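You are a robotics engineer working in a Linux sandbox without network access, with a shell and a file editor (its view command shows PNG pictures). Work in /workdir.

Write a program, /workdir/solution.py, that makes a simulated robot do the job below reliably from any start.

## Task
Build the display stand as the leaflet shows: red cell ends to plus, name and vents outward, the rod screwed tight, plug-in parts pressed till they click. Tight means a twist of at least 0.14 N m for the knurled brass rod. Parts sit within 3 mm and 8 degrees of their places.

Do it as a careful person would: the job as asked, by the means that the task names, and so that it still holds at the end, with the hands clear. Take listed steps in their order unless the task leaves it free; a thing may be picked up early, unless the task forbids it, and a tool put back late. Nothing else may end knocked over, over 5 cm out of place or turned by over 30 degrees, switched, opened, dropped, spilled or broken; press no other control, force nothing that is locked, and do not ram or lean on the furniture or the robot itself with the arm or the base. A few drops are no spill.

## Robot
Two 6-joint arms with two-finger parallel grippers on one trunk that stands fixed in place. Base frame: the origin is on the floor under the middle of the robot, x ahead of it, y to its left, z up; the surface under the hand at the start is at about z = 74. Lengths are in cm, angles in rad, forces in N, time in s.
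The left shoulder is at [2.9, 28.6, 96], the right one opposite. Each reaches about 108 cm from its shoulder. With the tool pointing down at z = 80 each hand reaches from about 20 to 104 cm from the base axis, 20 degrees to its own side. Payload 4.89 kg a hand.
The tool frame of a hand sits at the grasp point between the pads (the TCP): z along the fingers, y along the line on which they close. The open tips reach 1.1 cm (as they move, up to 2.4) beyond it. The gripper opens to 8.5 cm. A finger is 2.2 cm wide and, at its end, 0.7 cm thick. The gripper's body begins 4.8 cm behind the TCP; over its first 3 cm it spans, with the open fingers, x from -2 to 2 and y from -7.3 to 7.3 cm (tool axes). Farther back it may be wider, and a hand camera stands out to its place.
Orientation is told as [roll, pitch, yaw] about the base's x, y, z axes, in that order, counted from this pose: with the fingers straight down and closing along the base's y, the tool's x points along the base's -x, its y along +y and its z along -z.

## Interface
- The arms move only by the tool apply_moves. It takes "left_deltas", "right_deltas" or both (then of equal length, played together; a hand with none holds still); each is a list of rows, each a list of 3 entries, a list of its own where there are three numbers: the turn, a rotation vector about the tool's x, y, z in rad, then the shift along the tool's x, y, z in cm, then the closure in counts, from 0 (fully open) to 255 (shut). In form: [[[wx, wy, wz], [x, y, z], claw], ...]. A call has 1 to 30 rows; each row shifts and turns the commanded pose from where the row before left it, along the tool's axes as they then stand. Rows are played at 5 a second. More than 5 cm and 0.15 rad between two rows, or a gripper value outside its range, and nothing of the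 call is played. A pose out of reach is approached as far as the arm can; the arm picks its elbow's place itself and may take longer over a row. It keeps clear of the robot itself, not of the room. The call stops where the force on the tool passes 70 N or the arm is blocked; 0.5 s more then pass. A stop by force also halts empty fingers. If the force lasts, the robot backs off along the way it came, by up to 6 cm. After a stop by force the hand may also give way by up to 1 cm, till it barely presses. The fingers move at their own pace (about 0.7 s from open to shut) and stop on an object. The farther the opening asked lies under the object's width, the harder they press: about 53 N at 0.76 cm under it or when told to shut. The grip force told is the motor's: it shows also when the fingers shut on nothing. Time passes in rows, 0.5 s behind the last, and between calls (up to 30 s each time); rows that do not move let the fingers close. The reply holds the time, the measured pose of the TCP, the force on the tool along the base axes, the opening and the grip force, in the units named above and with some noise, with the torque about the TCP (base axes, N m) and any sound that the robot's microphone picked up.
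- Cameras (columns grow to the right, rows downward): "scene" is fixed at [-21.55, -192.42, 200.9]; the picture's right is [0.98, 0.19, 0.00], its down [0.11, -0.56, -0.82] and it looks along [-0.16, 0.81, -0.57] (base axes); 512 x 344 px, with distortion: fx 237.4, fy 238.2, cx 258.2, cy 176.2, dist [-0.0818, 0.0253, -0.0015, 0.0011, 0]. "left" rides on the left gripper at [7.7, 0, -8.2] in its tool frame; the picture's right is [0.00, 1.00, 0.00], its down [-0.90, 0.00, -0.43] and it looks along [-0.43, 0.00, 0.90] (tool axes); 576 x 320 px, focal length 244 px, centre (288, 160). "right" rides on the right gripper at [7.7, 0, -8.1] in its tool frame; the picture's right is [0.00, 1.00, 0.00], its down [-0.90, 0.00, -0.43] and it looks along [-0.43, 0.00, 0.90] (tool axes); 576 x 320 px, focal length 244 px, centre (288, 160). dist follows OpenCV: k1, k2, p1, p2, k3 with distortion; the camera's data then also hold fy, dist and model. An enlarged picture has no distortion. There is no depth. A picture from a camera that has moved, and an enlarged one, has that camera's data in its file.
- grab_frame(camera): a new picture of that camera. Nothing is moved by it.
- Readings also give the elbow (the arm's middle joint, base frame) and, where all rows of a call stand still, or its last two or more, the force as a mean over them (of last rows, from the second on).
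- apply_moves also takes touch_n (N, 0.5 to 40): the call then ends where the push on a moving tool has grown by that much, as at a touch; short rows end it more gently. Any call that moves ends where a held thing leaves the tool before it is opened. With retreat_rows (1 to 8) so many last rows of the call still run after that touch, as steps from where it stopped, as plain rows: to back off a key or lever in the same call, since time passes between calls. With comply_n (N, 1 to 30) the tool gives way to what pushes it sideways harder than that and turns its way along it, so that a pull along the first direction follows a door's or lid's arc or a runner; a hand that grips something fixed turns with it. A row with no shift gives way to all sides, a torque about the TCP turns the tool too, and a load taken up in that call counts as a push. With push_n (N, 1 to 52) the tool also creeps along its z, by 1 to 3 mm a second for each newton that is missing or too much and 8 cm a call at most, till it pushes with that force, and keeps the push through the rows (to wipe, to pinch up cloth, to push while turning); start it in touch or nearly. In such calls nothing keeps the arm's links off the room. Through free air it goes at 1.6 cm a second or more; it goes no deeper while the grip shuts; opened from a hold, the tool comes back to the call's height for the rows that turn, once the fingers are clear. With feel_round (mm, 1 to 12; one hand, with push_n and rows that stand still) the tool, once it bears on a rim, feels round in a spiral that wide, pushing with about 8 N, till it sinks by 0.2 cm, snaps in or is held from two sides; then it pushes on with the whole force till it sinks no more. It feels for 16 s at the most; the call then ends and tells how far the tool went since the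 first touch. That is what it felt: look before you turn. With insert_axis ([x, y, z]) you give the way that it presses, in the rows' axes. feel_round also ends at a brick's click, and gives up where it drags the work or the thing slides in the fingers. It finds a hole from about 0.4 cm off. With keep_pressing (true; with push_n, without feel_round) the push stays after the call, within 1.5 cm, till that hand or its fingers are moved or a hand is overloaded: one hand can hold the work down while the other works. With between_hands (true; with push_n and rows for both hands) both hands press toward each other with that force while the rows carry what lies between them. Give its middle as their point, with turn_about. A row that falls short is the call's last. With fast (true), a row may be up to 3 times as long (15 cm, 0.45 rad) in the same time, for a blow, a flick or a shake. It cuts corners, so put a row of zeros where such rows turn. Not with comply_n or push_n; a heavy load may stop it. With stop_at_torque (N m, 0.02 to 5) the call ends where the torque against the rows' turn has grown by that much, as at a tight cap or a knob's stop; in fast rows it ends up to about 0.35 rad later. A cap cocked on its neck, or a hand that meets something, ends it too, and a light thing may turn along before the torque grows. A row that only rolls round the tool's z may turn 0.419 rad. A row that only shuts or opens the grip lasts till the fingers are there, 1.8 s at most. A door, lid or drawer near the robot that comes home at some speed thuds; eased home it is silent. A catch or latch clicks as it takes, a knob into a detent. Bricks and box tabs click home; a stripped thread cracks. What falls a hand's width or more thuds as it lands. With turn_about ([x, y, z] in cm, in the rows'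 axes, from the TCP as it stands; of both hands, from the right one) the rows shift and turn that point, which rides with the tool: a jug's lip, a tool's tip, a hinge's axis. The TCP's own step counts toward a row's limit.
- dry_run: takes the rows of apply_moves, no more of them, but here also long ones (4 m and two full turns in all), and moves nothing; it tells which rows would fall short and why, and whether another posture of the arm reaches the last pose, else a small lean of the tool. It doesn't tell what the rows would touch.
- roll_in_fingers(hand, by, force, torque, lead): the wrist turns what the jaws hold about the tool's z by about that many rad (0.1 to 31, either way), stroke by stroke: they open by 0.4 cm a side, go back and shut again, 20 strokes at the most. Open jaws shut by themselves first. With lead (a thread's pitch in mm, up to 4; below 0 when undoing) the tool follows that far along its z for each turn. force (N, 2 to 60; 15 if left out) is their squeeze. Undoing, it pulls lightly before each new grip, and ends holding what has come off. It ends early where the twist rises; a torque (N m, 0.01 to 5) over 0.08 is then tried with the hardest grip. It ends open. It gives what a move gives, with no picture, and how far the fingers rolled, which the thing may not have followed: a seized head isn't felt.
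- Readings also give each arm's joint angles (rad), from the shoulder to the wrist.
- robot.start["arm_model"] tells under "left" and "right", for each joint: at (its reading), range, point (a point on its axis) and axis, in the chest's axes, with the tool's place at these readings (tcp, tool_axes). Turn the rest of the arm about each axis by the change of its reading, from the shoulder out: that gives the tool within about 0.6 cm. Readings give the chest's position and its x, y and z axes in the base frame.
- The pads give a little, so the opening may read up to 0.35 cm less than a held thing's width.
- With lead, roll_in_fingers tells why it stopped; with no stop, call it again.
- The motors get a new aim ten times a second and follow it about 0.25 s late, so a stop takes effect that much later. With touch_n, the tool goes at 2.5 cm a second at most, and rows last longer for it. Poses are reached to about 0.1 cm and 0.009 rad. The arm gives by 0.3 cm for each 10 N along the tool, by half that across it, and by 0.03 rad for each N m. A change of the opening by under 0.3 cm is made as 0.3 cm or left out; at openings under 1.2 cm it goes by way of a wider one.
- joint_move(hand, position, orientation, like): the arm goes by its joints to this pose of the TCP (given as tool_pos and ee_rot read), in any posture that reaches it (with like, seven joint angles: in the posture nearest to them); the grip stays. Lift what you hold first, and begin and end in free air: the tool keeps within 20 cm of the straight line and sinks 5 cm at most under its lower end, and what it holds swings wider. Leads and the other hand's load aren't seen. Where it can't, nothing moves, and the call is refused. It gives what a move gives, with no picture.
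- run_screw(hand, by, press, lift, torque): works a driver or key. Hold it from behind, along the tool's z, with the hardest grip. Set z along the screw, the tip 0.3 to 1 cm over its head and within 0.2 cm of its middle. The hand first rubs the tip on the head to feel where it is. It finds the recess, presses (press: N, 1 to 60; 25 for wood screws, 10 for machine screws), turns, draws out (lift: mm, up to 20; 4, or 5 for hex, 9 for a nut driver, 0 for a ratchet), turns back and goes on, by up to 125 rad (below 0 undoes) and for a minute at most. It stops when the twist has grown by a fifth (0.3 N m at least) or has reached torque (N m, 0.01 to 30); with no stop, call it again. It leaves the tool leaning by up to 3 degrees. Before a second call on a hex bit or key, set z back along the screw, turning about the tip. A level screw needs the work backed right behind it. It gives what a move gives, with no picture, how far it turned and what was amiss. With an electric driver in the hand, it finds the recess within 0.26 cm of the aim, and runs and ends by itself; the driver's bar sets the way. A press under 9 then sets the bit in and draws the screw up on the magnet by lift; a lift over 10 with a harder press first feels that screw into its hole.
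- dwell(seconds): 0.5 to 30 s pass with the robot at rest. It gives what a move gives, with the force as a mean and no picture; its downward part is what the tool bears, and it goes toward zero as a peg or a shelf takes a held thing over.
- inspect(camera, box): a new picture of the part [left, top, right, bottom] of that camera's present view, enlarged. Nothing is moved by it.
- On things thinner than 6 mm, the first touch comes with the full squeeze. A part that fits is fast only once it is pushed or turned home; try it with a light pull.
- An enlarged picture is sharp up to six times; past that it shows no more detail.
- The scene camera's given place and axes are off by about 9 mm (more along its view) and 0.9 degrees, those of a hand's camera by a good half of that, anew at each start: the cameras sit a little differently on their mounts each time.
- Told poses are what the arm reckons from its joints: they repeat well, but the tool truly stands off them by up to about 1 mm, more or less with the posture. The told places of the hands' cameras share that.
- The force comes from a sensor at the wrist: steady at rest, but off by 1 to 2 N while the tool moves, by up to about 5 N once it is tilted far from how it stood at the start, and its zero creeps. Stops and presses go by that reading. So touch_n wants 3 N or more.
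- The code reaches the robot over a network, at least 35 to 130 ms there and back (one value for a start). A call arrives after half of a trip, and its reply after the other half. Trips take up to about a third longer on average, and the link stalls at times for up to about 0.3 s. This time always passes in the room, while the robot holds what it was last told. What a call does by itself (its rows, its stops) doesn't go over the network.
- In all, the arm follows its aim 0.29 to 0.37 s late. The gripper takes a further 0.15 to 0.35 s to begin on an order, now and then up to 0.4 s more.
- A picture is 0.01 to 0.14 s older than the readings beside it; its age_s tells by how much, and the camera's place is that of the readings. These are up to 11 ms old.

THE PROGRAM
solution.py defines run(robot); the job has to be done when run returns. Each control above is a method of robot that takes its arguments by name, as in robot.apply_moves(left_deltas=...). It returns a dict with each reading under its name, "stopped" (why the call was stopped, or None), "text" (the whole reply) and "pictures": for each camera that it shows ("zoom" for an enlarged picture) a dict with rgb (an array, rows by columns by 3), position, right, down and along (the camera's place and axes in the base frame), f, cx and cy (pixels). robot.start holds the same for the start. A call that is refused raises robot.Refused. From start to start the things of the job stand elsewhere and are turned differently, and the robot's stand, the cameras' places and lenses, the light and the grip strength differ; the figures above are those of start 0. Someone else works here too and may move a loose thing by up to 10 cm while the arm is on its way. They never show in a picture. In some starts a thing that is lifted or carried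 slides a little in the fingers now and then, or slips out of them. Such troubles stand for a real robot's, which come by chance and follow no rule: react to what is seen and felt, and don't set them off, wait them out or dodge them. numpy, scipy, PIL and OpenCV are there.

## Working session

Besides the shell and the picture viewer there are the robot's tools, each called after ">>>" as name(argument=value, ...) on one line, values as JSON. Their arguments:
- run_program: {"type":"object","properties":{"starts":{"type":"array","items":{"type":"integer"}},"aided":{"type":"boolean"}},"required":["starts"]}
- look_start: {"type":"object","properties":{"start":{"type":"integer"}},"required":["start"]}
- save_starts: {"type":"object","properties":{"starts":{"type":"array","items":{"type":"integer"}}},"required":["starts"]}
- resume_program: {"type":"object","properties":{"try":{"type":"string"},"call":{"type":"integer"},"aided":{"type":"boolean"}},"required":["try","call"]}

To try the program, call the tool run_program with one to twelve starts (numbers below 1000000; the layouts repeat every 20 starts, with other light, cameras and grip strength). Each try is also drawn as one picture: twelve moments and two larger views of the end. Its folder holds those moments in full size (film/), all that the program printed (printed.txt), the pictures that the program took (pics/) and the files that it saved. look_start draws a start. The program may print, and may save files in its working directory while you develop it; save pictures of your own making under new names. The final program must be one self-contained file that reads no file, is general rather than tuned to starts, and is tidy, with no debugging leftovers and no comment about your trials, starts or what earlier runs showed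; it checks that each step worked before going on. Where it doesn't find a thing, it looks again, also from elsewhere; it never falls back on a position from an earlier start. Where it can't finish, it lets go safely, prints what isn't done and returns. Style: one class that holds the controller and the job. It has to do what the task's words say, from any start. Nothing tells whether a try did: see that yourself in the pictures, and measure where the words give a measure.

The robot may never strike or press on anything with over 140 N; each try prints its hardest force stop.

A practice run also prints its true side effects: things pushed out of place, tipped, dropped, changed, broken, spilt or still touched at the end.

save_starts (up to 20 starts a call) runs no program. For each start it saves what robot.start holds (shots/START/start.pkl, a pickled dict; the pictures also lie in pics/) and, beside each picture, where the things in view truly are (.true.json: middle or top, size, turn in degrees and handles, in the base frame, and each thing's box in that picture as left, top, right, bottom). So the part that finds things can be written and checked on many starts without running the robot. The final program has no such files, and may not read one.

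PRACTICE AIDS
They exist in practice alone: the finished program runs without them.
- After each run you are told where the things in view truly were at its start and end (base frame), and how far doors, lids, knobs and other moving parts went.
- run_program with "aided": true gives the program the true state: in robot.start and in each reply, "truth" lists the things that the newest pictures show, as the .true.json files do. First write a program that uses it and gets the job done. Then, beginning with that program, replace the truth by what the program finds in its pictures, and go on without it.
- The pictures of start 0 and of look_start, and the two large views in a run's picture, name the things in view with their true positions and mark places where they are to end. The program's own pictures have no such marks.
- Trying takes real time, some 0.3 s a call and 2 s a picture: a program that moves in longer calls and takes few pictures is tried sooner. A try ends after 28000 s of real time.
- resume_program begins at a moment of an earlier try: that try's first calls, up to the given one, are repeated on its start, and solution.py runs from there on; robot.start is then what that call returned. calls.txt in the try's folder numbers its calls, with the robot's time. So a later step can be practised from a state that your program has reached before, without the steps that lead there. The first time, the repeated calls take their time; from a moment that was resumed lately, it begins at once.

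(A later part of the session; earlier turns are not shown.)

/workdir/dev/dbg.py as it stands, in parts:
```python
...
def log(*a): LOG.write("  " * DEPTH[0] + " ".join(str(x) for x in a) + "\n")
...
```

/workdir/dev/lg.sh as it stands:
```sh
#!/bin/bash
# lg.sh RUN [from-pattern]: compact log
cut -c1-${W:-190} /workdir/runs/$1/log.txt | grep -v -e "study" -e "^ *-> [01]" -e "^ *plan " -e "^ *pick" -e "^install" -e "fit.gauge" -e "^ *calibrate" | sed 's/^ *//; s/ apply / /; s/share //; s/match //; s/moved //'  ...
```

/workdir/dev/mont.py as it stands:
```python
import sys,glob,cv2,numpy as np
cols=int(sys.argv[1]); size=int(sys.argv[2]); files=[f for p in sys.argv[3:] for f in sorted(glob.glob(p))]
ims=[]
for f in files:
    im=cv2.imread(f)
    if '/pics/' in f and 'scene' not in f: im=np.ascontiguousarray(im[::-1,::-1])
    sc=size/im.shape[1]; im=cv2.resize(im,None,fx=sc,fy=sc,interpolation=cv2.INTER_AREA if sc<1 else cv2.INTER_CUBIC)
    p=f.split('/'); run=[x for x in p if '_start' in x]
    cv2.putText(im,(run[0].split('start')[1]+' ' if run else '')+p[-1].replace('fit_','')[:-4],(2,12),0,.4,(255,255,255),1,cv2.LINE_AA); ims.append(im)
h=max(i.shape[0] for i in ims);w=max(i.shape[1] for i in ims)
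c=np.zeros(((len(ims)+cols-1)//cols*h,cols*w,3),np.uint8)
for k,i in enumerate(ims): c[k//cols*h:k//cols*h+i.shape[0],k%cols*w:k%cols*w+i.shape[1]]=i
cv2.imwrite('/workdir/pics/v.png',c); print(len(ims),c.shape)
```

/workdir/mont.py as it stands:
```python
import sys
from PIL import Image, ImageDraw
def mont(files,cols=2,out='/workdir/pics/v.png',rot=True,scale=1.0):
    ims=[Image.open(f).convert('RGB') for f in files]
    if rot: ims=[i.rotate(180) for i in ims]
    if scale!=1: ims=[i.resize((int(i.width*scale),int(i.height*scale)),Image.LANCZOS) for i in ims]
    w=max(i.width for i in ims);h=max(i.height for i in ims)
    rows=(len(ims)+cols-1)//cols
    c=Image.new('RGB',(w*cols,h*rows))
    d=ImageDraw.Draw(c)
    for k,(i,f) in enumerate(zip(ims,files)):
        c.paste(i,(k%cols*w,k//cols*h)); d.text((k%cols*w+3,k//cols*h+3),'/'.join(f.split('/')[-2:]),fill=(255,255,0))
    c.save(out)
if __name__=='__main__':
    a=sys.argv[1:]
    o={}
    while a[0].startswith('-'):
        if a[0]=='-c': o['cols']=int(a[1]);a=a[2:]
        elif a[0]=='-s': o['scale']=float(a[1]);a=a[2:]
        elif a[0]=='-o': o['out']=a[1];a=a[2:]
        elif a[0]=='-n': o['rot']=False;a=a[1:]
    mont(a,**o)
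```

>>> run_program(starts=[0,1,2,3,4,5,6,7,8,9,10,11], aided=true)

```text
start 0: the program ran to its end; ended at 941 s after 449 calls; force stops 0; side effects: none; picture: runs/016_start0/film.png
truly, at the start (base frame, cm): ballast weight middle [60.6, -4.8, 75.7], turned -97.0 degrees; name panel middle [77.0, 22.5, 77.1], turned -90.0 degrees; vent panel middle [82.0, 22.5, 77.1], turned -90.0 degrees; end panel middle [87.0, 28.0, 77.1], turned -90.0 degrees; end panel middle [87.0, 16.5, 77.1], turned -90.0 degrees; stand lid middle [83.1, -34.2, 75.8], turned -110.0 degrees; brass flange middle [70.0, -20.0, 75.4], turned -90.0 degrees; green cell middle [62.2, 11.8, 75.6], turned 53.0 degrees; green cell middle [66.9, 21.0, 75.6], turned -90.0 degrees; dimmer board middle [56.2, 22.3, 75.5], turned -68.0 degrees; orange relay middle [89.9, 34.7, 75.7], turned -15.0 degrees; knurled brass rod middle [68.8, -38.8, 75.8], turned 4.0 degrees; padded rod head middle [71.2, -31.8, 75.8], turned -154.0 degrees; dimmer knob middle [63.1, -23.5, 75.7], turned 113.0 degrees; stand floor middle [72.0, -3.0, 79.4], turned -90.0 degrees
truly, at the end (base frame, cm): ballast weight middle [72.0, -3.0, 76.7], turned -165.0 degrees; name panel middle [67.3, -3.0, 78.1], turned 90.0 degrees; vent panel middle [76.9, -3.1, 78.1], turned -90.0 degrees; end panel middle [72.0, 6.5, 78.1], turned 180.0 degrees; end panel middle [72.0, -12.7, 78.1], turned 0.0 degrees; stand lid middle [72.0, -3.1, 81.2], turned -90.0 degrees; brass flange middle [72.1, -3.1, 82.6], turned -90.0 degrees; green cell middle [74.0, 2.4, 77.0], turned -90.0 degrees; green cell middle [70.2, 2.4, 77.0], turned -90.0 degrees; dimmer board middle [72.1, -9.1, 79.0], turned -90.0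 degrees; orange relay middle [72.1, -10.6, 77.5], turned -90.0 degrees; knurled brass rod middle [72.1, -3.1, 88.1], turned 105.0 degrees; padded rod head middle [71.2, -31.8, 75.8], turned -154.0 degrees; dimmer knob middle [72.0, -7.3, 82.2], turned 25.0 degrees; stand floor middle [72.1, -3.1, 79.4], turned -90.0 degrees; blue project board middle [74.5, -3.0, 74.9], turned -90.0 degrees
Stopped: the knob is nowhere to be seen
real 1387s

start 1: the program ran to its end; ended at 1481 s after 712 calls; force stops 0; side effects: none; picture: runs/016_start1/film.png
truly, at the start (base frame, cm): ballast weight middle [52.1, -8.2, 75.3], turned 123.0 degrees; name panel middle [72.0, 27.5, 77.1], turned -90.0 degrees; vent panel middle [77.0, 27.5, 77.1], turned -90.0 degrees; end panel middle [82.0, 33.0, 77.1], turned -90.0 degrees; end panel middle [82.0, 21.5, 77.1], turned -90.0 degrees; stand lid middle [76.5, -24.5, 75.8], turned -90.0 degrees; brass flange middle [65.0, -15.0, 75.4], turned -90.0 degrees; green cell middle [54.2, -0.4, 75.6], turned 133.0 degrees; green cell middle [49.8, 28.0, 74.7], turned 171.0 degrees; dimmer board middle [63.0, 34.0, 76.0], turned 175.0 degrees; orange relay middle [69.2, 41.4, 75.7], turned 62.0 degrees; knurled brass rod middle [65.3, -26.5, 75.8], turned 8.0 degrees; padded rod head middle [65.3, -33.8, 75.8], turned 105.0 degrees; dimmer knob middle [55.6, -19.9, 75.7], turned 89.0 degrees; stand floor middle [67.0, 2.0, 79.4], turned -90.0 degrees; blue project board middle [69.5, 2.0, 74.9], turned -90.0 degrees
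truly, at the end (base frame, cm): ballast weight middle [66.9, 2.4, 76.7], turned 85.0 degrees; name panel middle [62.2, 2.4, 78.1], turned -91.0 degrees; vent panel middle [69.6, 2.5, 79.3], turned 90.0 degrees; end panel middle [67.1, 12.0, 78.1], turned 0.0 degrees; end panel middle [66.9, -7.3, 78.1], turned -1.0 degrees; stand lid middle [67.0, 2.4, 81.7], turned -90.0 degrees; brass flange middle [66.9, 2.3, 83.1], turned 2.0 degrees; green cell middle [65.1, 7.9, 77.0], turned -91.0 degrees; green cell middle [68.9, 7.8, 77.0], turned -90.0 degrees; dimmer board middle [66.9, -3.7, 79.0], turned -90.0 degrees; orange relay middle [66.9, -5.2, 77.5], turned 90.0 degrees; knurled brass rod middle [65.3, -26.5, 75.8], turned 11.0 degrees; padded rod head middle [65.3, -33.8, 75.8], turned 105.0 degrees; dimmer knob middle [55.6, -19.9, 75.7], turned 89.0 degrees; stand floor middle [67.0, 2.3, 79.4], turned -90.0 degrees; blue project board middle [69.5, 2.0, 74.9], turned -90.0 degrees
Trouble: the vent panel slipped out of the fingers.
Trouble: the right panel slipped out of the fingers.
Trouble: the lid slipped out of the fingers.
Stopped: no grip suits the flange as it lies
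real 2582s

start 2: the program ran to its end; ended at 1504 s after 689 calls; force stops 0; side effects: none; picture: runs/016_start2/film.png
truly, at the start (base frame, cm): ballast weight middle [45.6, -5.3, 74.8], turned 47.0 degrees; name panel middle [72.0, 22.5, 77.1], turned -90.0 degrees; vent panel middle [77.0, 22.5, 77.1], turned -90.0 degrees; end panel middle [82.0, 28.0, 77.1], turned -90.0 degrees; end panel middle [82.0, 16.5, 77.1], turned -90.0 degrees; stand lid middle [76.5, -29.5, 75.8], turned -90.0 degrees; brass flange middle [65.0, -20.0, 75.4], turned -90.0 degrees; green cell middle [63.6, 15.5, 75.6], turned 43.0 degrees; green cell middle [47.0, 20.5, 74.7], turned -26.0 degrees; dimmer board middle [63.8, 28.5, 76.0], turned 38.0 degrees; orange relay middle [75.3, 34.3, 75.7], turned -129.0 degrees; knurled brass rod middle [65.0, -27.0, 79.8], turned -90.0 degrees; padded rod head middle [66.7, -38.8, 75.8], turned -113.0 degrees; dimmer knob middle [45.5, -19.3, 74.8], turned 123.0 degrees; stand floor middle [67.0, -3.0, 79.4], turned -90.0 degrees; blue project board middle [69.5, -3.0, 74.9], turned -90.0 degrees
truly, at the end (base frame, cm): name panel middle [62.4, -3.2, 78.1], turned 90.0 degrees; vent panel middle [71.9, -3.1, 78.1], turned -90.0 degrees; end panel middle [67.1, 6.5, 78.1], turned 1.0 degrees; end panel middle [67.3, -12.7, 78.1], turned 0.0 degrees; stand lid middle [67.2, -3.1, 81.2], turned -90.0 degrees; brass flange middle [67.1, -3.1, 82.6], turned -38.0 degrees; green cell middle [65.3, 2.4, 77.0], turned -90.0 degrees; dimmer board middle [67.2, -9.1, 79.0], turned -90.0 degrees; orange relay middle [67.2, -10.6, 77.5], turned 90.0 degrees; knurled brass rod middle [67.2, -3.1, 88.1], turned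 -151.0 degrees; padded rod head middle [66.8, -38.8, 75.8], turned -113.0 degrees; dimmer knob middle [67.4, -7.2, 82.2], turned -96.0 degrees; stand floor middle [67.2, -3.1, 79.4], turned -90.0 degrees; blue project board middle [69.6, -3.0, 74.9], turned -90.0 degrees; stand leaflet middle [97.6, -5.1, 87.3], turned -91.0 degrees; black project board middle [64.5, -3.0, 51.5], turned -90.0 degrees
Trouble: the weight slipped out of the fingers.
Stopped: the knob does not go in
real 1997s

start 3: the program ran to its end; ended at 189 s after 105 calls; force stops 0; side effects: none; picture: runs/016_start3/film.png
truly, at the start (base frame, cm): ballast weight middle [48.6, -6.2, 75.7], turned 73.0 degrees; name panel middle [67.0, 22.5, 77.1], turned -90.0 degrees; vent panel middle [72.0, 22.5, 77.1], turned -90.0 degrees; end panel middle [77.0, 28.0, 77.1], turned -90.0 degrees; end panel middle [77.0, 16.5, 77.1], turned -90.0 degrees; stand lid middle [71.5, -29.5, 75.8], turned -90.0 degrees; brass flange middle [60.0, -20.0, 75.4], turned -90.0 degrees; green cell middle [41.9, 20.5, 74.7], turned -170.0 degrees; green cell middle [57.5, 15.3, 75.6], turned -132.0 degrees; dimmer board middle [44.8, 32.5, 75.1], turned -81.0 degrees; orange relay middle [65.5, 39.3, 74.7], turned -7.0 degrees; knurled brass rod middle [60.0, -27.0, 79.8], turned -90.0 degrees; padded rod head middle [62.9, -35.8, 75.8], turned 101.0 degrees; dimmer knob middle [49.5, -32.8, 75.7], turned 41.0 degrees; stand floor middle [62.0, -3.0, 79.4], turned -90.0 degrees; blue project board middle [64.5, -3.0, 74.9], turned -90.0 degrees
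truly, at the end (base frame, cm): ballast weight middle [62.0, -3.0, 76.7], turned 136.0 degrees; name panel middle [67.0, 22.5, 77.1], turned -90.0 degrees; vent panel middle [72.0, 22.5, 77.1], turned -90.0 degrees; end panel middle [77.0, 28.0, 77.1], turned -90.0 degrees; end panel middle [77.0, 16.5, 77.1], turned -90.0 degrees; stand lid middle [71.5, -29.5, 75.8], turned -90.0 degrees; brass flange middle [60.0, -20.0, 75.4], turned -90.0 degrees; green cell middle [47.1, 27.2, 74.7], turned -101.0 degrees; green cell middle [57.4, 15.4, 75.6], turned -132.0 degrees; dimmer board middle [44.8, 32.5, 75.1], turned -81.0 degrees; orange relay middle [65.5, 39.3, 74.7], turned -7.0 degrees; knurled brass rod middle [60.0, -27.0, 79.8], turned -90.0 degrees; padded rod head middle [62.9, -35.8, 75.8], turned 101.0 degrees; dimmer knob middle [49.5, -32.8, 75.7], turned 41.0 degrees; stand floor middle [62.0, -3.0, 79.4], turned -90.0 degrees; blue project board middle [64.5, -3.0, 74.9], turned -90.0 degrees
Stopped: no grip suits the front cell as it lies
real 309s

start 4: the program ran to its end; ended at 487 s after 270 calls; force stops 0; side effects: none; picture: runs/016_start4/film.png
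truly, at the start (base frame, cm): ballast weight middle [52.3, -1.7, 75.7], turned 105.0 degrees; name panel middle [67.0, 17.5, 77.1], turned -90.0 degrees; vent panel middle [72.0, 17.5, 77.1], turned -90.0 degrees; end panel middle [77.0, 23.0, 77.1], turned -90.0 degrees; end panel middle [77.0, 11.5, 77.1], turned -90.0 degrees; stand lid middle [76.6, -42.1, 75.8], turned 157.0 degrees; brass flange middle [60.0, -25.0, 75.4], turned -90.0 degrees; orange relay middle [61.0, 25.5, 75.7], turned -90.0 degrees; knurled brass rod middle [55.6, -47.2, 75.5], turned -85.0 degrees; padded rod head middle [65.0, -22.2, 75.8], turned 93.0 degrees; blue t-shirt middle [79.7, 47.4, 78.4], its own corners (two of the hem, then the upper outer ends) [[78.9, 56.7, 74.3], [81.6, 46.3, 74.2], [66.9, 55.4, 75.2], [85.7, 54.2, 74.1]], the middle of its top edge [76.6, 36.3, 74.5], 12% lying open; stand floor middle [62.0, -8.0, 79.4], turned -90.0 degrees; blue project board middle [64.5, -8.0, 74.9], turned -90.0 degrees; stand leaflet middle [93.0, -5.9, 87.3], turned -90.0 degrees
truly, at the end (base frame, cm): ballast weight middle [62.0, -8.1, 76.7], turned 165.0 degrees; name panel middle [57.3, -8.1, 78.1], turned 90.0 degrees; vent panel middle [66.1, 10.4, 75.2], turned -48.0 degrees; end panel middle [77.0, 23.0, 77.1], turned -90.0 degrees; end panel middle [77.0, 11.5, 77.1], turned -90.0 degrees; stand lid middle [76.6, -42.1, 75.8], turned 157.0 degrees; brass flange middle [60.0, -25.0, 75.4], turned -90.0 degrees; green cell middle [64.0, -2.5, 77.0], turned -90.0 degrees; green cell middle [60.2, -2.5, 77.0], turned -90.0 degrees; dimmer board middle [62.1, -14.0, 79.0], turned -90.0 degrees; orange relay middle [62.1, -15.5, 77.6], turned -90.0 degrees; knurled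 brass rod middle [55.6, -47.3, 75.4], turned -145.0 degrees; padded rod head middle [65.0, -22.2, 75.8], turned 93.0 degrees; dimmer knob middle [47.8, -28.3, 75.3], turned -15.0 degrees; stand floor middle [62.1, -8.0, 79.4], turned -90.0 degrees; blue project board middle [64.5, -8.0, 74.9], turned -90.0 degrees
Trouble: the vent panel slipped out of the fingers.
Stopped: no grip suits the vent panel as it lies
real 687s

start 5: the program ran to its end; ended at 963 s after 462 calls; force stops 0; side effects: none; picture: runs/016_start5/film.png
truly, at the start (base frame, cm): ballast weight middle [54.4, 16.8, 75.7], turned 31.0 degrees; name panel middle [67.0, 27.5, 77.1], turned -90.0 degrees; vent panel middle [72.0, 27.5, 77.1], turned -90.0 degrees; end panel middle [77.0, 33.0, 77.1], turned -90.0 degrees; end panel middle [77.0, 21.5, 77.1], turned -90.0 degrees; stand lid middle [73.1, -31.0, 75.8], turned 77.0 degrees; brass flange middle [60.0, -15.0, 75.4], turned -90.0 degrees; green cell middle [38.2, 21.4, 74.7], turned -125.0 degrees; green cell middle [56.9, 26.0, 75.6], turned -90.0 degrees; dimmer board middle [51.6, 34.2, 76.0], turned -176.0 degrees; orange relay middle [71.7, 40.5, 75.7], turned 142.0 degrees; knurled brass rod middle [56.9, -36.0, 75.8], turned 156.0 degrees; padded rod head middle [62.7, -33.7, 75.8], turned 94.0 degrees; dimmer knob middle [51.6, -27.9, 75.7], turned 92.0 degrees; stand floor middle [62.0, 2.0, 79.4], turned -90.0 degrees; blue project board middle [64.5, 2.0, 74.9], turned -90.0 degrees
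truly, at the end (base frame, cm): ballast weight middle [62.0, 2.1, 76.7], turned 88.0 degrees; name panel middle [57.1, 1.9, 78.1], turned 91.0 degrees; vent panel middle [66.8, 2.1, 78.1], turned 92.0 degrees; end panel middle [61.7, 11.6, 78.1], turned 2.0 degrees; end panel middle [62.2, -7.6, 78.1], turned 1.0 degrees; stand lid middle [61.9, 2.0, 81.2], turned -89.0 degrees; brass flange middle [61.9, 2.0, 82.6], turned -141.0 degrees; green cell middle [59.9, 7.4, 77.0], turned -88.0 degrees; green cell middle [63.7, 7.5, 77.0], turned -88.0 degrees; dimmer board middle [62.1, -4.0, 79.0], turned -88.0 degrees; orange relay middle [62.1, -5.5, 77.5], turned -88.0 degrees; knurled brass rod middle [62.0, 2.0, 88.1], turned -42.0 degrees; padded rod head middle [61.9, 2.0, 93.1], turned 78.0 degrees; dimmer knob middle [62.1, -2.7, 81.8], turned 27.0 degrees
real 1273s

start 6: the program ran to its end; ended at 996 s after 483 calls; force stops 0; side effects: none; picture: runs/016_start6/film.png
truly, at the start (base frame, cm): ballast weight middle [60.8, -6.9, 75.7], turned -70.0 degrees; name panel middle [77.0, 27.5, 77.1], turned -90.0 degrees; vent panel middle [82.0, 27.5, 77.1], turned -90.0 degrees; end panel middle [87.0, 33.0, 77.1], turned -90.0 degrees; end panel middle [87.0, 21.5, 77.1], turned -90.0 degrees; stand lid middle [81.5, -24.5, 75.8], turned -90.0 degrees; brass flange middle [70.0, -15.0, 75.4], turned -90.0 degrees; green cell middle [69.3, 17.4, 75.6], turned 6.0 degrees; green cell middle [47.7, 21.1, 74.7], turned 17.0 degrees; dimmer board middle [61.1, 35.6, 76.0], turned -166.0 degrees; orange relay middle [75.9, 40.7, 75.7], turned 77.0 degrees; knurled brass rod middle [72.5, -33.8, 75.8], turned -111.0 degrees;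 padded rod head middle [71.6, -23.0, 75.8], turned -115.0 degrees; stand floor middle [72.0, 2.0, 79.4], turned -90.0 degrees; blue project board middle [74.5, 2.0, 74.9], turned -90.0 degrees
truly, at the end (base frame, cm): ballast weight middle [72.1, 2.0, 76.7], turned -124.0 degrees; name panel middle [67.3, 2.0, 78.1], turned 90.0 degrees; vent panel middle [76.9, 1.9, 78.1], turned 90.0 degrees; end panel middle [72.2, 11.6, 78.1], turned -180.0 degrees; end panel middle [72.1, -7.6, 78.1], turned 180.0 degrees; stand lid middle [72.1, 2.0, 81.2], turned -90.0 degrees; brass flange middle [72.1, 2.0, 82.6], turned -38.0 degrees; green cell middle [74.0, 7.5, 77.0], turned -90.0 degrees; green cell middle [70.2, 7.5, 77.0], turned -90.0 degrees; dimmer board middle [72.1, -4.0, 79.0], turned -90.0 degrees; orange relay middle [72.1, -5.5, 77.6], turned 90.0 degrees; knurled brass rod middle [72.1, 2.0, 88.1], turned -72.0 degrees; padded rod head middle [72.1, 2.0, 93.1], turned -134.0 degrees; dimmer knob middle [72.1, -2.7, 81.8], turned 129.0 degrees
Trouble: the dimmer slipped out of the fingers.
real 1339s

start 7: the program ran to its end; ended at 673 s after 267 calls; force stops 0; side effects: none; picture: runs/016_start7/film.png
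truly, at the start (base frame, cm): name panel middle [62.0, 32.5, 77.1], turned -90.0 degrees; vent panel middle [67.0, 32.5, 77.1], turned -90.0 degrees; end panel middle [72.0, 38.0, 77.1], turned -90.0 degrees; end panel middle [72.0, 26.5, 77.1], turned -90.0 degrees; stand lid middle [66.5, -19.5, 75.8], turned -90.0 degrees; brass flange middle [55.0, -10.0, 75.4], turned -90.0 degrees; green cell middle [46.2, 10.9, 75.6], turned -147.0 degrees; green cell middle [51.9, 31.0, 75.6], turned -90.0 degrees; orange relay middle [63.0, 48.9, 74.7], turned -174.0 degrees; knurled brass rod middle [56.9, -16.1, 75.8], turned 12.0 degrees; padded rod head middle [55.6, -27.3, 75.8], turned 171.0 degrees; dimmer knob middle [46.3, -6.9, 75.7], turned 107.0 degrees; stand floor middle [57.0, 7.0, 79.4], turned -90.0 degrees; blue project board middle [59.5, 7.0, 74.9], turned -90.0 degrees; blue t-shirt middle [74.8, 62.3, 78.4], its own corners (two of the hem, then the upper outer ends) [[74.0, 71.7, 74.3], [76.6, 61.3, 74.2], [61.9, 70.4, 75.2], [80.7, 69.2, 74.1]], the middle of its top edge [71.6, 51.3, 74.5], 12% lying open; stand leaflet middle [88.0, 7.0, 87.3], turned -90.0 degrees
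truly, at the end (base frame, cm): name panel middle [62.0, 32.5, 77.1], turned -90.0 degrees; vent panel middle [67.0, 32.5, 77.1], turned -90.0 degrees; end panel middle [72.0, 38.0, 77.1], turned -90.0 degrees; end panel middle [72.0, 26.5, 77.1], turned -90.0 degrees; stand lid middle [66.5, -19.5, 75.8], turned -90.0 degrees; green cell middle [55.1, 12.5, 77.0], turned -90.0 degrees; green cell middle [58.9, 12.5, 77.0], turned -90.0 degrees; dimmer board middle [40.5, 40.4, 75.6], turned -58.0 degrees; orange relay middle [63.0, 48.9, 74.7], turned -174.0 degrees; stand floor middle [57.0, 7.0, 79.4], turned -90.0 degrees; blue project board middle [59.5, 7.0, 74.9], turned -90.0 degrees; blue t-shirt middle [74.8, 62.3, 78.4], its own corners (two of the hem, then the upper outer ends) [[74.0, 71.7, 74.3], [76.6, 61.3, 74.2], [61.9, 70.4, 75.2], [80.7, 69.2, 74.1]], the middle of its top edge [71.6, 51.3, 74.5], 12% lying open
Stopped: the dimmer does not go in
real 740s

start 8: the program ran to its end; ended at 746 s after 393 calls; force stops 1, the hardest at 70 N; side effects: none; picture: runs/016_start8/film.png
truly, at the start (base frame, cm): ballast weight middle [54.3, -6.6, 74.8], turned 114.0 degrees; name panel middle [77.0, 22.5, 77.1], turned -90.0 degrees; vent panel middle [82.0, 22.5, 77.1], turned -90.0 degrees; end panel middle [87.0, 28.0, 77.1], turned -90.0 degrees; end panel middle [87.0, 16.5, 77.1], turned -90.0 degrees; stand lid middle [83.2, -29.7, 75.8], turned -90.0 degrees; brass flange middle [70.0, -20.0, 75.4], turned -90.0 degrees; green cell middle [55.5, 16.1, 74.7], turned 162.0 degrees; green cell middle [69.3, 12.6, 75.6], turned 138.0 degrees; dimmer board middle [55.7, 32.0, 75.5], turned -22.0 degrees; knurled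 brass rod middle [70.6, -28.3, 75.8], turned -150.0 degrees; padded rod head middle [71.0, -39.7, 75.8], turned 23.0 degrees; dimmer knob middle [46.2, -30.3, 74.8], turned -17.0 degrees; stand floor middle [72.0, -3.0, 79.4], turned -90.0 degrees; blue project board middle [74.5, -3.0, 74.9], turned -90.0 degrees
truly, at the end (base frame, cm): ballast weight middle [72.5, -3.1, 76.7], turned 59.0 degrees; name panel middle [75.3, 22.7, 75.8], turned -95.0 degrees; vent panel middle [82.8, 22.3, 77.1], turned -90.0 degrees; end panel middle [91.5, 27.5, 75.1], turned -100.0 degrees; end panel middle [87.6, 16.3, 77.1], turned -91.0 degrees; stand lid middle [83.4, -29.8, 75.8], turned -91.0 degrees; brass flange middle [70.3, -20.0, 75.4], turned -91.0 degrees; green cell middle [74.4, 2.4, 77.0], turned -91.0 degrees; green cell middle [70.6, 2.5, 77.0], turned -90.0 degrees; dimmer board middle [72.4, -9.0, 79.0], turned -90.0 degrees; orange relay middle [72.4, -10.5, 77.6], turned -91.0 degrees; knurled brass rod middle [71.8, -28.7, 75.8], turned -29.0 degrees; padded rod head middle [71.1, -39.7, 75.8], turned 22.0 degrees; dimmer knob middle [46.2, -30.3, 74.8], turned -17.0 degrees; stand floor middle [72.5, -3.0, 79.4], turned -90.0 degrees; blue project board middle [74.9, -3.1, 74.9], turned -91.0 degrees
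Stopped: no grip suits the name panel as it lies
real 867s

start 9: the program ran to its end; ended at 484 s after 288 calls; force stops 0; side effects: none; picture: runs/016_start9/film.png
truly, at the start (base frame, cm): ballast weight middle [71.9, 7.3, 75.7], turned 20.0 degrees; name panel middle [82.0, 17.5, 77.1], turned -90.0 degrees; vent panel middle [87.0, 17.5, 77.1], turned -90.0 degrees; end panel middle [92.0, 23.0, 77.1], turned -90.0 degrees; end panel middle [92.0, 11.5, 77.1], turned -90.0 degrees; stand lid middle [91.0, -39.1, 75.8], turned -12.0 degrees; brass flange middle [75.0, -25.0, 75.4], turned -90.0 degrees; green cell middle [64.8, 14.3, 75.6], turned -88.0 degrees; green cell middle [58.5, 17.1, 74.7], turned 144.0 degrees; dimmer board middle [63.0, 27.5, 75.6], turned 84.0 degrees; orange relay middle [93.2, 30.7, 75.7], turned 130.0 degrees; knurled brass rod middle [75.0, -37.3, 75.8], turned 3.0 degrees; dimmer knob middle [62.8, -32.0, 75.3], turned 9.0 degrees; stand floor middle [77.0, -8.0, 79.4], turned -90.0 degrees; blue project board middle [79.5, -8.0, 74.9], turned -90.0 degrees; blue t-shirt middle [94.8, 47.3, 78.4], its own corners (two of the hem, then the upper outer ends) [[94.0, 56.7, 74.3], [96.6, 46.3, 74.2], [81.9, 55.4, 75.2], [100.7, 54.2, 74.1]], the middle of its top edge [91.6, 36.3, 74.5], 12% lying open
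truly, at the end (base frame, cm): ballast weight middle [77.0, -8.0, 76.7], turned 113.0 degrees; name panel middle [82.0, 17.5, 77.1], turned -90.0 degrees; vent panel middle [87.0, 17.5, 77.1], turned -90.0 degrees; end panel middle [92.0, 23.0, 77.1], turned -90.0 degrees; end panel middle [92.0, 11.5, 77.1], turned -90.0 degrees; stand lid middle [91.0, -39.1, 75.8], turned -12.0 degrees; green cell middle [75.1, -2.5, 77.0], turned -89.0 degrees; green cell middle [78.9, -2.5, 77.0], turned -90.0 degrees; dimmer board middle [62.6, 27.3, 75.6], turned 79.0 degrees; orange relay middle [93.2, 30.7, 75.7], turned 130.0 degrees; knurled brass rod middle [75.0, -37.3, 75.8], turned 3.0 degrees; padded rod head middle [74.3, -43.6, 75.8], turned -166.0 degrees; dimmer knob middle [62.7, -32.0, 75.3], turned 9.0 degrees; stand floor middle [77.0, -8.0, 79.4], turned -90.0 degrees; blue project board middle [79.5, -8.0, 74.9], turned -90.0 degrees; blue t-shirt middle [94.8, 47.3, 78.4], its own corners (two of the hem, then the upper outer ends) [[94.0, 56.7, 74.3], [96.6, 46.3, 74.2], [81.9, 55.4, 75.2], [100.7, 54.2, 74.1]], the middle of its top edge [91.6, 36.3, 74.5], 12% lying open
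Stopped: the dimmer does not go in
real 607s

start 10: the program ran to its end; ended at 1058 s after 505 calls; force stops 0; side effects: none; picture: runs/016_start10/film.png
truly, at the start (base frame, cm): ballast weight middle [56.7, 2.5, 75.7], turned -72.0 degrees; name panel middle [72.0, 22.5, 77.1], turned -90.0 degrees; vent panel middle [77.0, 22.5, 77.1], turned -90.0 degrees; end panel middle [82.0, 28.0, 77.1], turned -90.0 degrees; end panel middle [82.0, 16.5, 77.1], turned -90.0 degrees; stand lid middle [76.5, -29.5, 75.8], turned -90.0 degrees; brass flange middle [65.0, -20.0, 75.4], turned -90.0 degrees; green cell middle [55.8, 13.9, 75.6], turned -116.0 degrees; green cell middle [61.3, 14.6, 75.6], turned 75.0 degrees; dimmer board middle [49.0, 26.4, 75.1], turned -173.0 degrees; orange relay middle [73.6, 34.7, 75.7], turned -147.0 degrees; knurled brass rod middle [67.8, -34.0, 76.1], turned -41.0 degrees; padded rod head middle [61.5, -37.2, 75.8], turned -161.0 degrees; dimmer knob middle [42.3, -25.2, 74.8], turned -161.0 degrees; stand floor middle [67.0, -3.0, 79.4], turned -90.0 degrees; blue project board middle [69.5, -3.0, 74.9], turned -90.0 degrees
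truly, at the end (base frame, cm): ballast weight middle [67.0, -3.0, 76.7], turned -7.0 degrees; name panel middle [62.3, -3.0, 78.1], turned 90.0 degrees; vent panel middle [71.9, -2.9, 78.1], turned 90.0 degrees; end panel middle [67.1, 6.6, 78.1], turned -180.0 degrees; end panel middle [67.1, -12.6, 78.1], turned -180.0 degrees; stand lid middle [67.1, -3.1, 81.2], turned -90.0 degrees; brass flange middle [67.1, -3.0, 82.6], turned -90.0 degrees; green cell middle [69.0, 2.5, 77.0], turned -91.0 degrees; green cell middle [65.2, 2.5, 77.0], turned -90.0 degrees; dimmer board middle [67.1, -9.0, 79.0], turned -90.0 degrees; orange relay middle [67.1, -10.5, 77.6], turned -90.0 degrees; knurled brass rod middle [67.1, -3.0, 88.1], turned 174.0 degrees; padded rod head middle [67.1, -3.0, 93.1], turned -176.0 degrees; dimmer knob middle [67.1, -7.7, 81.8], turned 123.0 degrees
Trouble: the right panel slipped out of the fingers.
real 1379s

start 11: the program ran to its end; ended at 605 s after 328 calls; force stops 0; side effects: none; picture: runs/016_start11/film.png
truly, at the start (base frame, cm): ballast weight middle [51.4, -10.8, 75.7], turned 37.0 degrees; name panel middle [67.0, 17.5, 77.1], turned -90.0 degrees; vent panel middle [72.0, 17.5, 77.1], turned -90.0 degrees; end panel middle [77.0, 23.0, 77.1], turned -90.0 degrees; end panel middle [77.0, 11.5, 77.1], turned -90.0 degrees; stand lid middle [72.3, -44.3, 75.8], turned 89.0 degrees; brass flange middle [60.0, -25.0, 75.4], turned -90.0 degrees; green cell middle [51.0, 3.0, 75.6], turned 116.0 degrees; dimmer board middle [44.7, 22.2, 75.1], turned 49.0 degrees; orange relay middle [70.1, 33.8, 74.7], turned -160.0 degrees; knurled brass rod middle [62.5, -34.5, 75.8], turned -43.0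 degrees; padded rod head middle [61.1, -39.2, 75.8], turned -63.0 degrees; dimmer knob middle [49.7, -36.9, 75.7], turned -166.0 degrees; blue t-shirt middle [79.7, 47.4, 78.4], its own corners (two of the hem, then the upper outer ends) [[78.9, 56.7, 74.3], [81.6, 46.3, 74.2], [66.9, 55.4, 75.2], [85.7, 54.2, 74.1]], the middle of its top edge [76.6, 36.3, 74.5], 12% lying open; stand floor middle [62.0, -8.0, 79.4], turned -90.0 degrees; blue project board middle [64.5, -8.0, 74.9], turned -90.0 degrees
truly, at the end (base frame, cm): ballast weight middle [62.1, -8.1, 76.7], turned -11.0 degrees; name panel middle [57.2, -8.1, 78.1], turned 90.0 degrees; vent panel middle [66.9, -8.1, 78.1], turned 90.0 degrees; end panel middle [70.2, 15.7, 76.0], turned -67.0 degrees; end panel middle [77.0, 11.5, 77.1], turned -90.0 degrees; stand lid middle [72.3, -44.3, 75.8], turned 89.0 degrees; brass flange middle [60.0, -25.0, 75.4], turned -90.0 degrees; green cell middle [60.2, -2.5, 77.0], turned -90.0 degrees; green cell middle [64.0, -2.5, 77.0], turned -90.0 degrees; dimmer board middle [62.1, -14.0, 79.0], turned -90.0 degrees; orange relay middle [62.0, -15.6, 77.5], turned -90.0 degrees; knurled brass rod middle [62.6, -34.4, 75.8], turned 13.0 degrees; padded rod head middle [61.1, -39.2, 75.8], turned -63.0 degrees; dimmer knob middle [49.7, -36.9, 75.7], turned -166.0 degrees; stand floor middle [62.1, -8.0, 79.4], turned -90.0 degrees; blue project board middle [64.5, -8.0, 74.9], turned -90.0 degrees
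Trouble: the relay slipped out of the fingers.
Trouble: the left panel slipped out of the fingers.
Stopped: no grip suits the left panel as it lies
real 759s
```

```bash
cd /workdir/dev
for s in 1 2 4 6 10 11; do echo "== $s"; grep -B3 "SLIP" ../runs/016_start$s/log.txt | sed 's/^ *//; s/ apply / /' | grep -v "^fit\|^--" | cut -c1-170; done
```

```text
== 1
#289 t596 l n7  p[76.96 24.57 85.34] f[-1.0, 0.0, 1.0] w0.0 stopped in row 7: the held thing left the tool
SLIP vent panel <[76.97 27.59 80.49] 0> stand [67. 2. 74.8]
weigh end panel #365 0.71 0.05 moved [.07 -.03 .07] [-. -. .01] true[-.03 -.11 -.02] tilt0
insert right panel @365
#366 t799 l n24  p[75.27 8.45 93.76] f[-0.4, 0.6, 0.2] w0.0 heard: thud | stopped in row 12: the held thing left the tool
SLIP right panel <[75.35 8.48 88.49] 0> stand [67. 2. 74.8]
#479 t1002 r n7  p[67.07 2.17 88.97] f[-0.7, 0.5, 0.7] w3.73 stopped in row 7: the held thing left the tool
SLIP lid <[67.12 1.9 86.03] 3> stand [67.1 2.1 74.9]
== 2
weigh weight #59 0.96 0.52 moved [.15 -. .02] [. -.12 .] true[-.09 .04 .08] tilt0
insert weight @59
#60 t110 r n13  p[55.6 -4.81 84.74] f[0.6, -0.8, 0.3] w2.92 stopped in row 6: the held thing left the tool
SLIP weight <[54.9 -4.35 81.97] 5> stand [67.1 -3. 74.9]
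== 4
weigh long panel #264 0.95 0.16 moved [-.06 .01 .05] [.01 . -.] true[.08 -.04 -.1] tilt0
insert vent panel @264
#265 t480 l n30  p[70.34 8.41 93.37] f[-0.2, -0.2, -1.0] w0.0 heard: thud | stopped in row 13: the held thing left the tool
SLIP vent panel <[68.16 9.96 88.32] 4> stand [62. -8. 74.9]
== 6
weigh dimmer #150 0.62 0.11 moved [.04 -.01 -.02] [-. -. .] true[-.04 .04 .03] tilt0
insert dimmer @150
#151 t271 l n13  p[67.48 -.06 83.06] f[-0.5, 0.2, -0.5] w0.89 stopped in row 10: the held thing left the tool
SLIP dimmer <[67.65 -1.33 79.96] 0> stand [72. 2. 74.9]
== 10
#329 t604 l n7  p[81.97 16.39 85.9] f[0.5, -0.2, -1.3] w0.0 stopped in row 7: the held thing left the tool
SLIP right panel <[81.97 16.33 80.55] 0> stand [67. -3.1 75.]
== 11
weigh relay #219 0.99 0.47 moved [-.03 -.08 -.05] [. .05 .] true[-.09 -.01 .07] tilt0
insert relay @219
#220 t420 l n30  p[51.62 -9.38 89.04] f[-0.3, 0.2, 0.1] w0.52 heard: thud | stopped in row 14: the held thing left the tool
SLIP relay <[51.58 -9.35 85.96] 3> stand [62. -8. 74.9]
weigh end panel #309 0.90 0.06 moved [-.05 -.03 -.01] [.01 -. .] true[-.02 -.1 -.06] tilt0
insert left panel @309
#310 t582 l n14  p[68.37 10.81 87.57] f[-0.6, 0.3, 0.2] w0.0 stopped in row 8: the held thing left the tool
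SLIP left panel <[68.39 10.78 82.28] 0> stand [62.1 -8. 74.9]
```

```bash
cd /workdir/dev && grep -h "weigh " ../runs/016_start*/log.txt | sed 's/^ *//' | python3 -c "
import sys,re,numpy as np
n=0
for l in sys.stdin:
    n+=1
    v=[np.array([float(x) if x not in('.','-.') else 0 for x in m.split()]) for m in re.findall(r'\[([^\]]*)\]',l)]
    if np.linalg.norm(v[0])>.17 or np.linalg.norm(v[1])>.05: print(l.strip()[6:130])
print(n)" | head -40
```

```text
end panel #253 0.96 0.14 moved [-.04 .19 -.3] [-.01 -.02 -.] true[.03 -.21 .14] tilt0
end panel #280 1.00 0.12 moved [.21 .04 -.25] [-. -.03 -.01] true[-.19 -.04 .28] tilt0
knob #399 0.64 -0.71 moved [.05 -.1 -.16] [-.01 . .] true[-.04 .12 .36] tilt1
weight #59 0.83 0.30 moved [.1 .14 -.09] [. -.06 .] true[-.22 -.17 -.04] tilt17
relay #182 0.91 0.35 moved [.01 .06 -.09] [-. .06 -.] true[.07 -.11 .23] tilt1
long panel #208 0.91 0.15 moved [.1 .1 .47] [.01 .07 .01] true[-.14 -.27 -.58] tilt0
end panel #334 0.77 0.07 moved [.05 -.27 -.28] [-. -.03 -.] true[-.03 .09 .27] tilt0
end panel #336 0.71 0.06 moved [-.27 -.04 -.1] [.01 .19 .02] true[.1 -.03 .35] tilt2
end panel #417 0.74 0.07 moved [-.02 .25 .13] [. .19 -.] true[-.01 -.26 -.16] tilt0
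end panel #419 0.82 0.08 moved [.17 .03 .] [-. -.18 .01] true[.09 -.1 -.09] tilt11
flange #638 0.92 0.77 moved [-.01 .15 -.09] [-. -.09 -.] true[-.06 -.13 -.06] tilt5
flange #694 0.87 0.77 moved [.03 .17 .] [-. . .] true[-.01 -.15 -.06] tilt4
long panel #256 0.94 0.11 moved [-. -.11 -.12] [. -.08 -.] true[-.03 -.01 -.47] tilt3
dimmer #157 0.68 0.07 moved [-. -.14 -.34] [-. .13 .] true[-.08 -.06 .05] tilt5
weight #59 0.96 0.52 moved [.15 -. .02] [. -.12 .] true[-.09 .04 .08] tilt0
long panel #327 0.97 0.10 moved [-.01 -.08 .31] [-. -.04 .] true[-.04 -.07 -.46] tilt0
lid #407 0.92 0.58 moved [.01 .01 -.49] [-. -. -.] true[-.03 .07 .08] tilt0
knob #480 0.57 -0.44 moved [.16 -.02 -.16] [.01 .02 -.] true[-.19 -.01 .35] tilt0
knob #510 0.57 -0.90 moved [.05 -.28 -.14] [. -.1 .] true[-.07 .32 .3] tilt36
knob #530 0.55 -0.61 moved [.21 -.03 -.24] [-. -.01 -.] true[-.28 .04 .38] tilt0
knob #556 0.50 -0.84 moved [.04 -.26 -.13] [. -.11 -.] true[-.14 .34 .28] tilt36
knob #559 0.58 0.87 moved [.06 -.09 -.25] [. .1 -.] true[-.13 .15 .69] tilt7
dimmer #161 0.77 -0.05 moved [-.02 -.03 -.01] [-. -.08 -.03] true[.04 .04 .1] tilt4
long panel #228 0.92 0.16 moved [-.03 .17 .32] [-. .02 .] true[.08 -.15 -.41] tilt0
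rod #379 0.84 0.36 moved [.03 -. .19] [-. . -.] true[-.09 .06 -.14] tilt0
relay #201 0.94 0.76 moved [. .02 -.02] [-. .06 -.] true[-.06 -. .04] tilt0
lid #341 0.86 0.51 moved [-.03 -. -.62] [. -. .] true[-.03 -.08 -.03] tilt0
knob #442 0.56 -0.46 moved [.16 -.04 -.19] [. .01 -.] true[-.12 -.02 .21] tilt0
weight #59 0.94 0.47 moved [.08 .05 -.02] [. -.1 .] true[-.1 -.12 -.07] tilt0
286
```

```bash
cd /workdir/dev && echo == 8; W=175 ./lg.sh 016_start8 "found name panel" | head -12; echo == 7; W=150 ./lg.sh 016_start7 "found dimmer" | head -9; echo == 9;  W=150 ./lg.sh 016_start9 "found dimmer" | head -10; echo == 1; W=150 ./lg.sh 016_start1 "SLIP vent" | head -22
```

```text
== 8
found name panel <[78.17 22.3 74.98] 16> height None true[-.58 .31 -.] tilt0
#374 t706 l n1  p[77.97 12.1 94.77] f[-0.5, -0.4, -0.1] w2.63 stops so far: 1, the hardest at 70 N
#375 t709 l n15  p[75.66 25.28 84.12] f[-0.4, -0.5, -0.2] w2.63 stops so far: 1, the hardest at 70 N
fit[glance] long panel #376 1.00 0.64 [.008 .042 .005] [. . .]
#377 t712 l n10 touc8 p[76.64 25.09 80.59] f[-0.1, -0.8, 0.6] w2.63 stops so far: 1, the hardest at 70 N
#378 t714 l n7 touc5 p[76.89 25.11 79.72] f[-0.4, -1.0, 0.3] w2.63 stops so far: 1, the hardest at 70 N
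fit[glance] long panel #379 1.00 0.34 [.013 .002 -.004] [-. . -.]
#380 t716 l n1  p[76.33 25.08 79.61] f[-13.4, 0.1, 0.8] w0.68 stops so far: 1, the hardest at 70 N
#381 t718 l n7  p[76.59 25.13 85.83] f[0.0, -0.6, -1.1] w0.61 stops so far: 1, the hardest at 70 N
weigh long panel #382 0.97 0.29 [-.02 -.03 -.] [. . .] true[. .36 -.13] tilt16
insert name panel @382
#383 t725 l n30  p[67.07 -5.96 88.61] f[-0.4, 0.3, -0.3] w0.61 stops so far: 1, the hardest at 70 N
== 7
found dimmer <[42.48 41.96 76.55] 112> height None true[-.05 . .05] tilt112
found dimmer <[42.48 42.01 76.62] 112> height None true[-.04 -.04 -.02] tilt112
#134 t273 r n8  p[37.45 38.91 83.34] f[-0.1, 0.1, 0.0] w2.24 right hand out of reach, approached as far as the arm can: row 6 (row 6: the ar
-> False 5s
after dimmer height None fast False true[-.04 -.04 -.02] tilt112
found dimmer <[42.49 41.97 76.52] 112> height None true[-.05 -. .08] tilt112
found dimmer <[42.48 42.03 76.64] 112> height None true[-.05 -.05 -.04] tilt112
#147 t312 r n8  p[37.41 39. 83.25] f[-0.3, 0.2, 0.6] w2.24 right hand out of reach, approached as far as the arm can: row 6 (row 6: the arm 
-> False 4s
== 9
found dimmer <[60.28 27.73 76.05] 99> height None true[.09 .03 -.03] tilt98
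fit[glance] dimmer #139 0.84 0.41 [-.008 -.012 -.028] [-.001 -.004 .002]
fit[glance] dimmer #142 0.76 0.48 [.017 .02 -.01] [-. -.001 .]
-> False 12s
after dimmer height None fast False true[.08 .02 .01] tilt98
found dimmer <[60.29 27.77 75.98] 99> height None true[.07 .08 .01] tilt98
fit[glance] dimmer #152 0.81 0.39 [-.022 -.017 .01] [-. . .]
fit[glance] dimmer #155 0.81 0.54 [.008 -.011 .017] [. .001 .]
-> False 13s
after dimmer height None fast False true[.08 .1 -.01] tilt98
== 1
SLIP vent panel <[76.97 27.59 80.49] 0> stand [67. 2. 74.8]
fit[identify] long panel #294 0.95 0.53 [.002 .011 -.037] [-. -. .001]
found vent panel <[76.95 26.71 74.96] 0> height None true[.05 -.11 -.06] tilt0
fit[glance] long panel #297 0.83 0.43 [.025 -.002 -.001] [-. -.001 .002]
fit[glance] long panel #300 0.70 0.25 [-.023 -.009 .004] [. -. -.001]
weigh long panel #303 0.80 0.05 [-.06 -.02 -.07] [-.01 -.02 .] true[.06 -.07 -.06] tilt0
insert vent panel @303
weigh long panel #305 0.85 0.04 [-. -.02 .05] [. -. -.] true[-.11 -.01 -.] tilt1
fit[refit_host] stand #306 0.69 0.22 [-.004 -.016 -.004] [-. . -.002]
settle x5 off [-.03 -.01 -.02] rot [-.002 .002 .004] p[71.77 4.92 85.53]
#312 t641 l n30 push6 comp1 p[71.63 5.1 85.04] f[-0.8, -1.9, 7.0] w0.6 
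#313 t648 l n30 push6 comp1 p[71.64 5.1 85.03] f[-0.9, 1.3, 7.1] w0.6 
#314 t654 l n30 push8 comp1 p[71.64 5.09 85.03] f[-1.0, 1.1, 7.3] w0.6 
#315 t671 l n8 push10 feel2 p[71.63 5.09 85.] f[1.3, -0.4, 1.9] w0.6 went: [-0.02, -0.01, -0.03]
#316 t678 l n30 push10 comp1 p[71.68 5.09 84.99] f[0.8, 0.1, 10.4] w0.6 
#317 t685 l n30 push12 comp1 p[71.68 5.1 84.99] f[-1.2, 0.0, 10.3] w0.6 
fit[glance] long panel #321 0.53 0.08 [-.008 .004 .067] [-.009 -.002 -.005]
after vent panel height 0.067 fast False true[.19 .17 4.13] tilt5
fit[identify] end panel #325 0.81 0.48 [-.002 .001 -.068] [. -. .]
found left panel <[81.96 33.13 74.9] 0> height None true[.04 -.13 -.] tilt0
fit[glance] end panel #328 0.89 0.29 [.069 -.017 -.001] [. .003 -.001]
fit[glance] end panel #331 0.83 0.24 [.023 .009 .005] [. -. .]
```

```bash
cd /workdir/dev && echo == 8; grep -A3 "^ *#383" ../runs/016_start8/log.txt | cut -c1-200;  grep -B8 "stops so far" ../runs/016_start8/log.txt | head -10 | sed 's/^ *//' | cut -c1-260; grep -m1 "#134" ../runs/016_start7/log.txt | cut -c100-420; python3 mont.py 5 260 ../runs/016_start1/fit_030[356]* ../runs/016_start1/fit_0321* ../runs/016_start9/fit_0142* ../runs/016_start0/fit_039[69]* ../runs/016_start0/fit_040[0-9]*
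```

```text
== 8
    #383 t725 apply l n30  p[67.07 -5.96 88.61] f[-0.4, 0.3, -0.3] w0.61 stops so far: 1, the hardest at 70 N
  let_go @383
    set_down <[78.19 22.34 74.98] 16> @383
      #384 t732 apply l n30  p[77. 25.1 90.67] f[0.2, -0.6, 0.5] w0.61 stops so far: 1, the hardest at 70 N
after dimmer height None fast False true[.06 -.02 .] tilt111
study dimmer @225
-> 1.03 <[56.95 35.3 76.53] 112> 6s
found dimmer <[56.95 35.3 76.53] 112> height None true[-.01 -.12 -.04] tilt111
plan dimmer -> step left seat=False w0.88 take<[53.99 32.12 77.17] 154> give<[50.51 4.35 77.14] 162> 
pick dimmer @229
fit[glance] dimmer #232 share 0.66 match 0.40 moved [-.023 -.007 .008] [-. -. -.002]
fit[glance] dimmer #235 share 0.73 match 0.23 moved [-.007 -.091 -.009] [-. -. -.003]
#236 t454 apply l n1  p[54.01 32.09 77.21] f[-0.1, -1.1, -0.1] w0.0 stops so far: 1, the hardest at 70 N | stopped in row 1: the force on the tool passed its limit at 70 N (the readings are from after the stop)
#237 t455 apply l n1  p[54. 32.09 77.22] f[-0.4, -1.1, -0.5] w2.27 stops so far: 1, the hardest at 70 N
roached as far as the arm can: row 6 (row 6: the arm would meet the other arm; short by 1.6 cm and 0.07 rad)
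7 (520, 1300, 3)
```

View /workdir/pics/v.png

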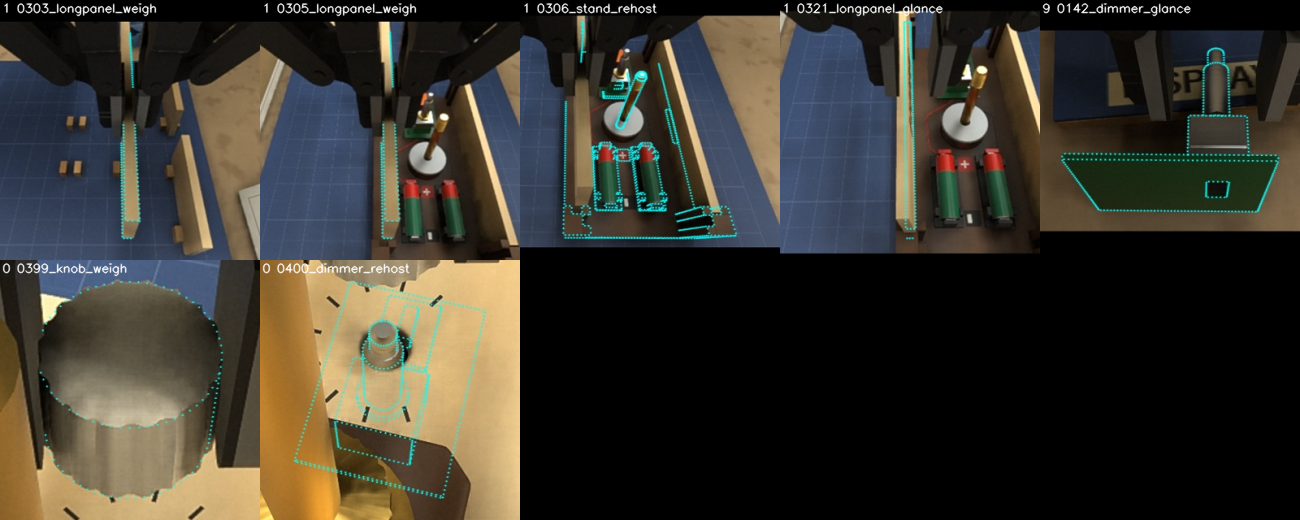

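```bash
cd /workdir/dev && cat > sl.py <<'EOF'
import sys,re,glob,numpy as np
np.set_printoptions(precision=2,suppress=True)
def vecs(l): return [np.array([float(x) if x not in('.','-.') else 0 for x in m.split()]) for m in re.findall(r'\[([^\]]*)\]',l)]
for f in sorted(glob.glob(f'/workdir/runs/{sys.argv[1]}_*/log.txt')):
    cum=0; out=[]; n=0
    for l in open(f):
        l=l.strip()
        if l.startswith('pick ') and '@' in l: cum=np.zeros(3); k=0; n+=1; base=None
        if l.startswith('weigh ') and 'true' in l:
            v=vecs(l); cum=cum+v[0]; t=cum+v[2]; k+=1
            if np.linalg.norm(t)>.25: out.append(f"{l[6:].split('#')[0]}#{l.split('#')[1][:3]} k{k} {t} {l.split()[-1]}")
    print(f.split('/')[-2][4:],n,'; '.join(out))
EOF
python3 sl.py 016
```

```text
start0 15 end panel #255 k2 [-0.25  0.12 -0.08] tilt1
start1 24 cell #86  k2 [ 0.19  0.07 -0.16] tilt24; long panel #210 k2 [ 0.19  0.34 -0.09] tilt4; long panel #239 k1 [0.01 0.67 0.  ] tilt15; long panel #241 k2 [ 0.01  0.71 -0.03] tilt10; long panel #266 k1 [-0.2   0.26  0.44] tilt23; long panel #269 k2 [-0.06 -0.37  0.33] tilt1; end panel #336 k2 [-0.12 -0.34 -0.03] tilt2; end panel #419 k2 [0.24 0.18 0.04] tilt11
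start10 19 relay #203 k2 [ 0.06  0.15 -0.25] tilt1; long panel #229 k1 [-0.02 -0.02 -0.25] tilt0; long panel #232 k2 [-0.04  0.04 -0.28] tilt0; long panel #254 k1 [ 0.02 -0.03 -0.59] tilt0; long panel #256 k2 [ 0.03 -0.14 -0.59] tilt3; long panel #281 k1 [ 0.   -0.01 -0.3 ] tilt0; long panel #284 k2 [ 0.1   0.21 -0.33] tilt1
start11 12 dimmer #157 k2 [-0.08 -0.24 -0.35] tilt5
start2 28 long panel #299 k2 [-0.04 -0.02 -0.44] tilt3; lid #407 k2 [-0.04  0.11 -0.41] tilt0; knob #482 k2 [0.06 0.18 0.29] tilt2; knob #513 k2 [ 0.02 -0.19  0.22] tilt7; knob #532 k2 [0.14 0.29 0.18] tilt0; knob #559 k2 [-0.03 -0.2   0.31] tilt7
start3 3 
start4 9 long panel #230 k2 [-0.02  0.28 -0.08] tilt1
start5 17 long panel #253 k1 [ 0.03 -0.01 -0.63] tilt0; long panel #255 k2 [-0.02  0.06 -0.58] tilt1
start6 17 long panel #254 k1 [ 0.01  0.09 -0.25] tilt0; long panel #256 k2 [-0.01 -0.16 -0.2 ] tilt0; end panel #304 k1 [ 0.12  0.03 -0.42] tilt17; end panel #306 k2 [ 0.15 -0.02 -0.43] tilt0; lid #341 k2 [-0.03 -0.07 -0.67] tilt0; rod #388 k2 [-0.08 -0.07 -0.28] tilt1
start7 15 
start8 19 relay #337 k2 [ 0.11 -0.13  0.22] tilt1; long panel #382 k1 [-0.02  0.33 -0.13] tilt16; long panel #386 k2 [ 0.05  0.35 -0.14] tilt16
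start9 15 
```

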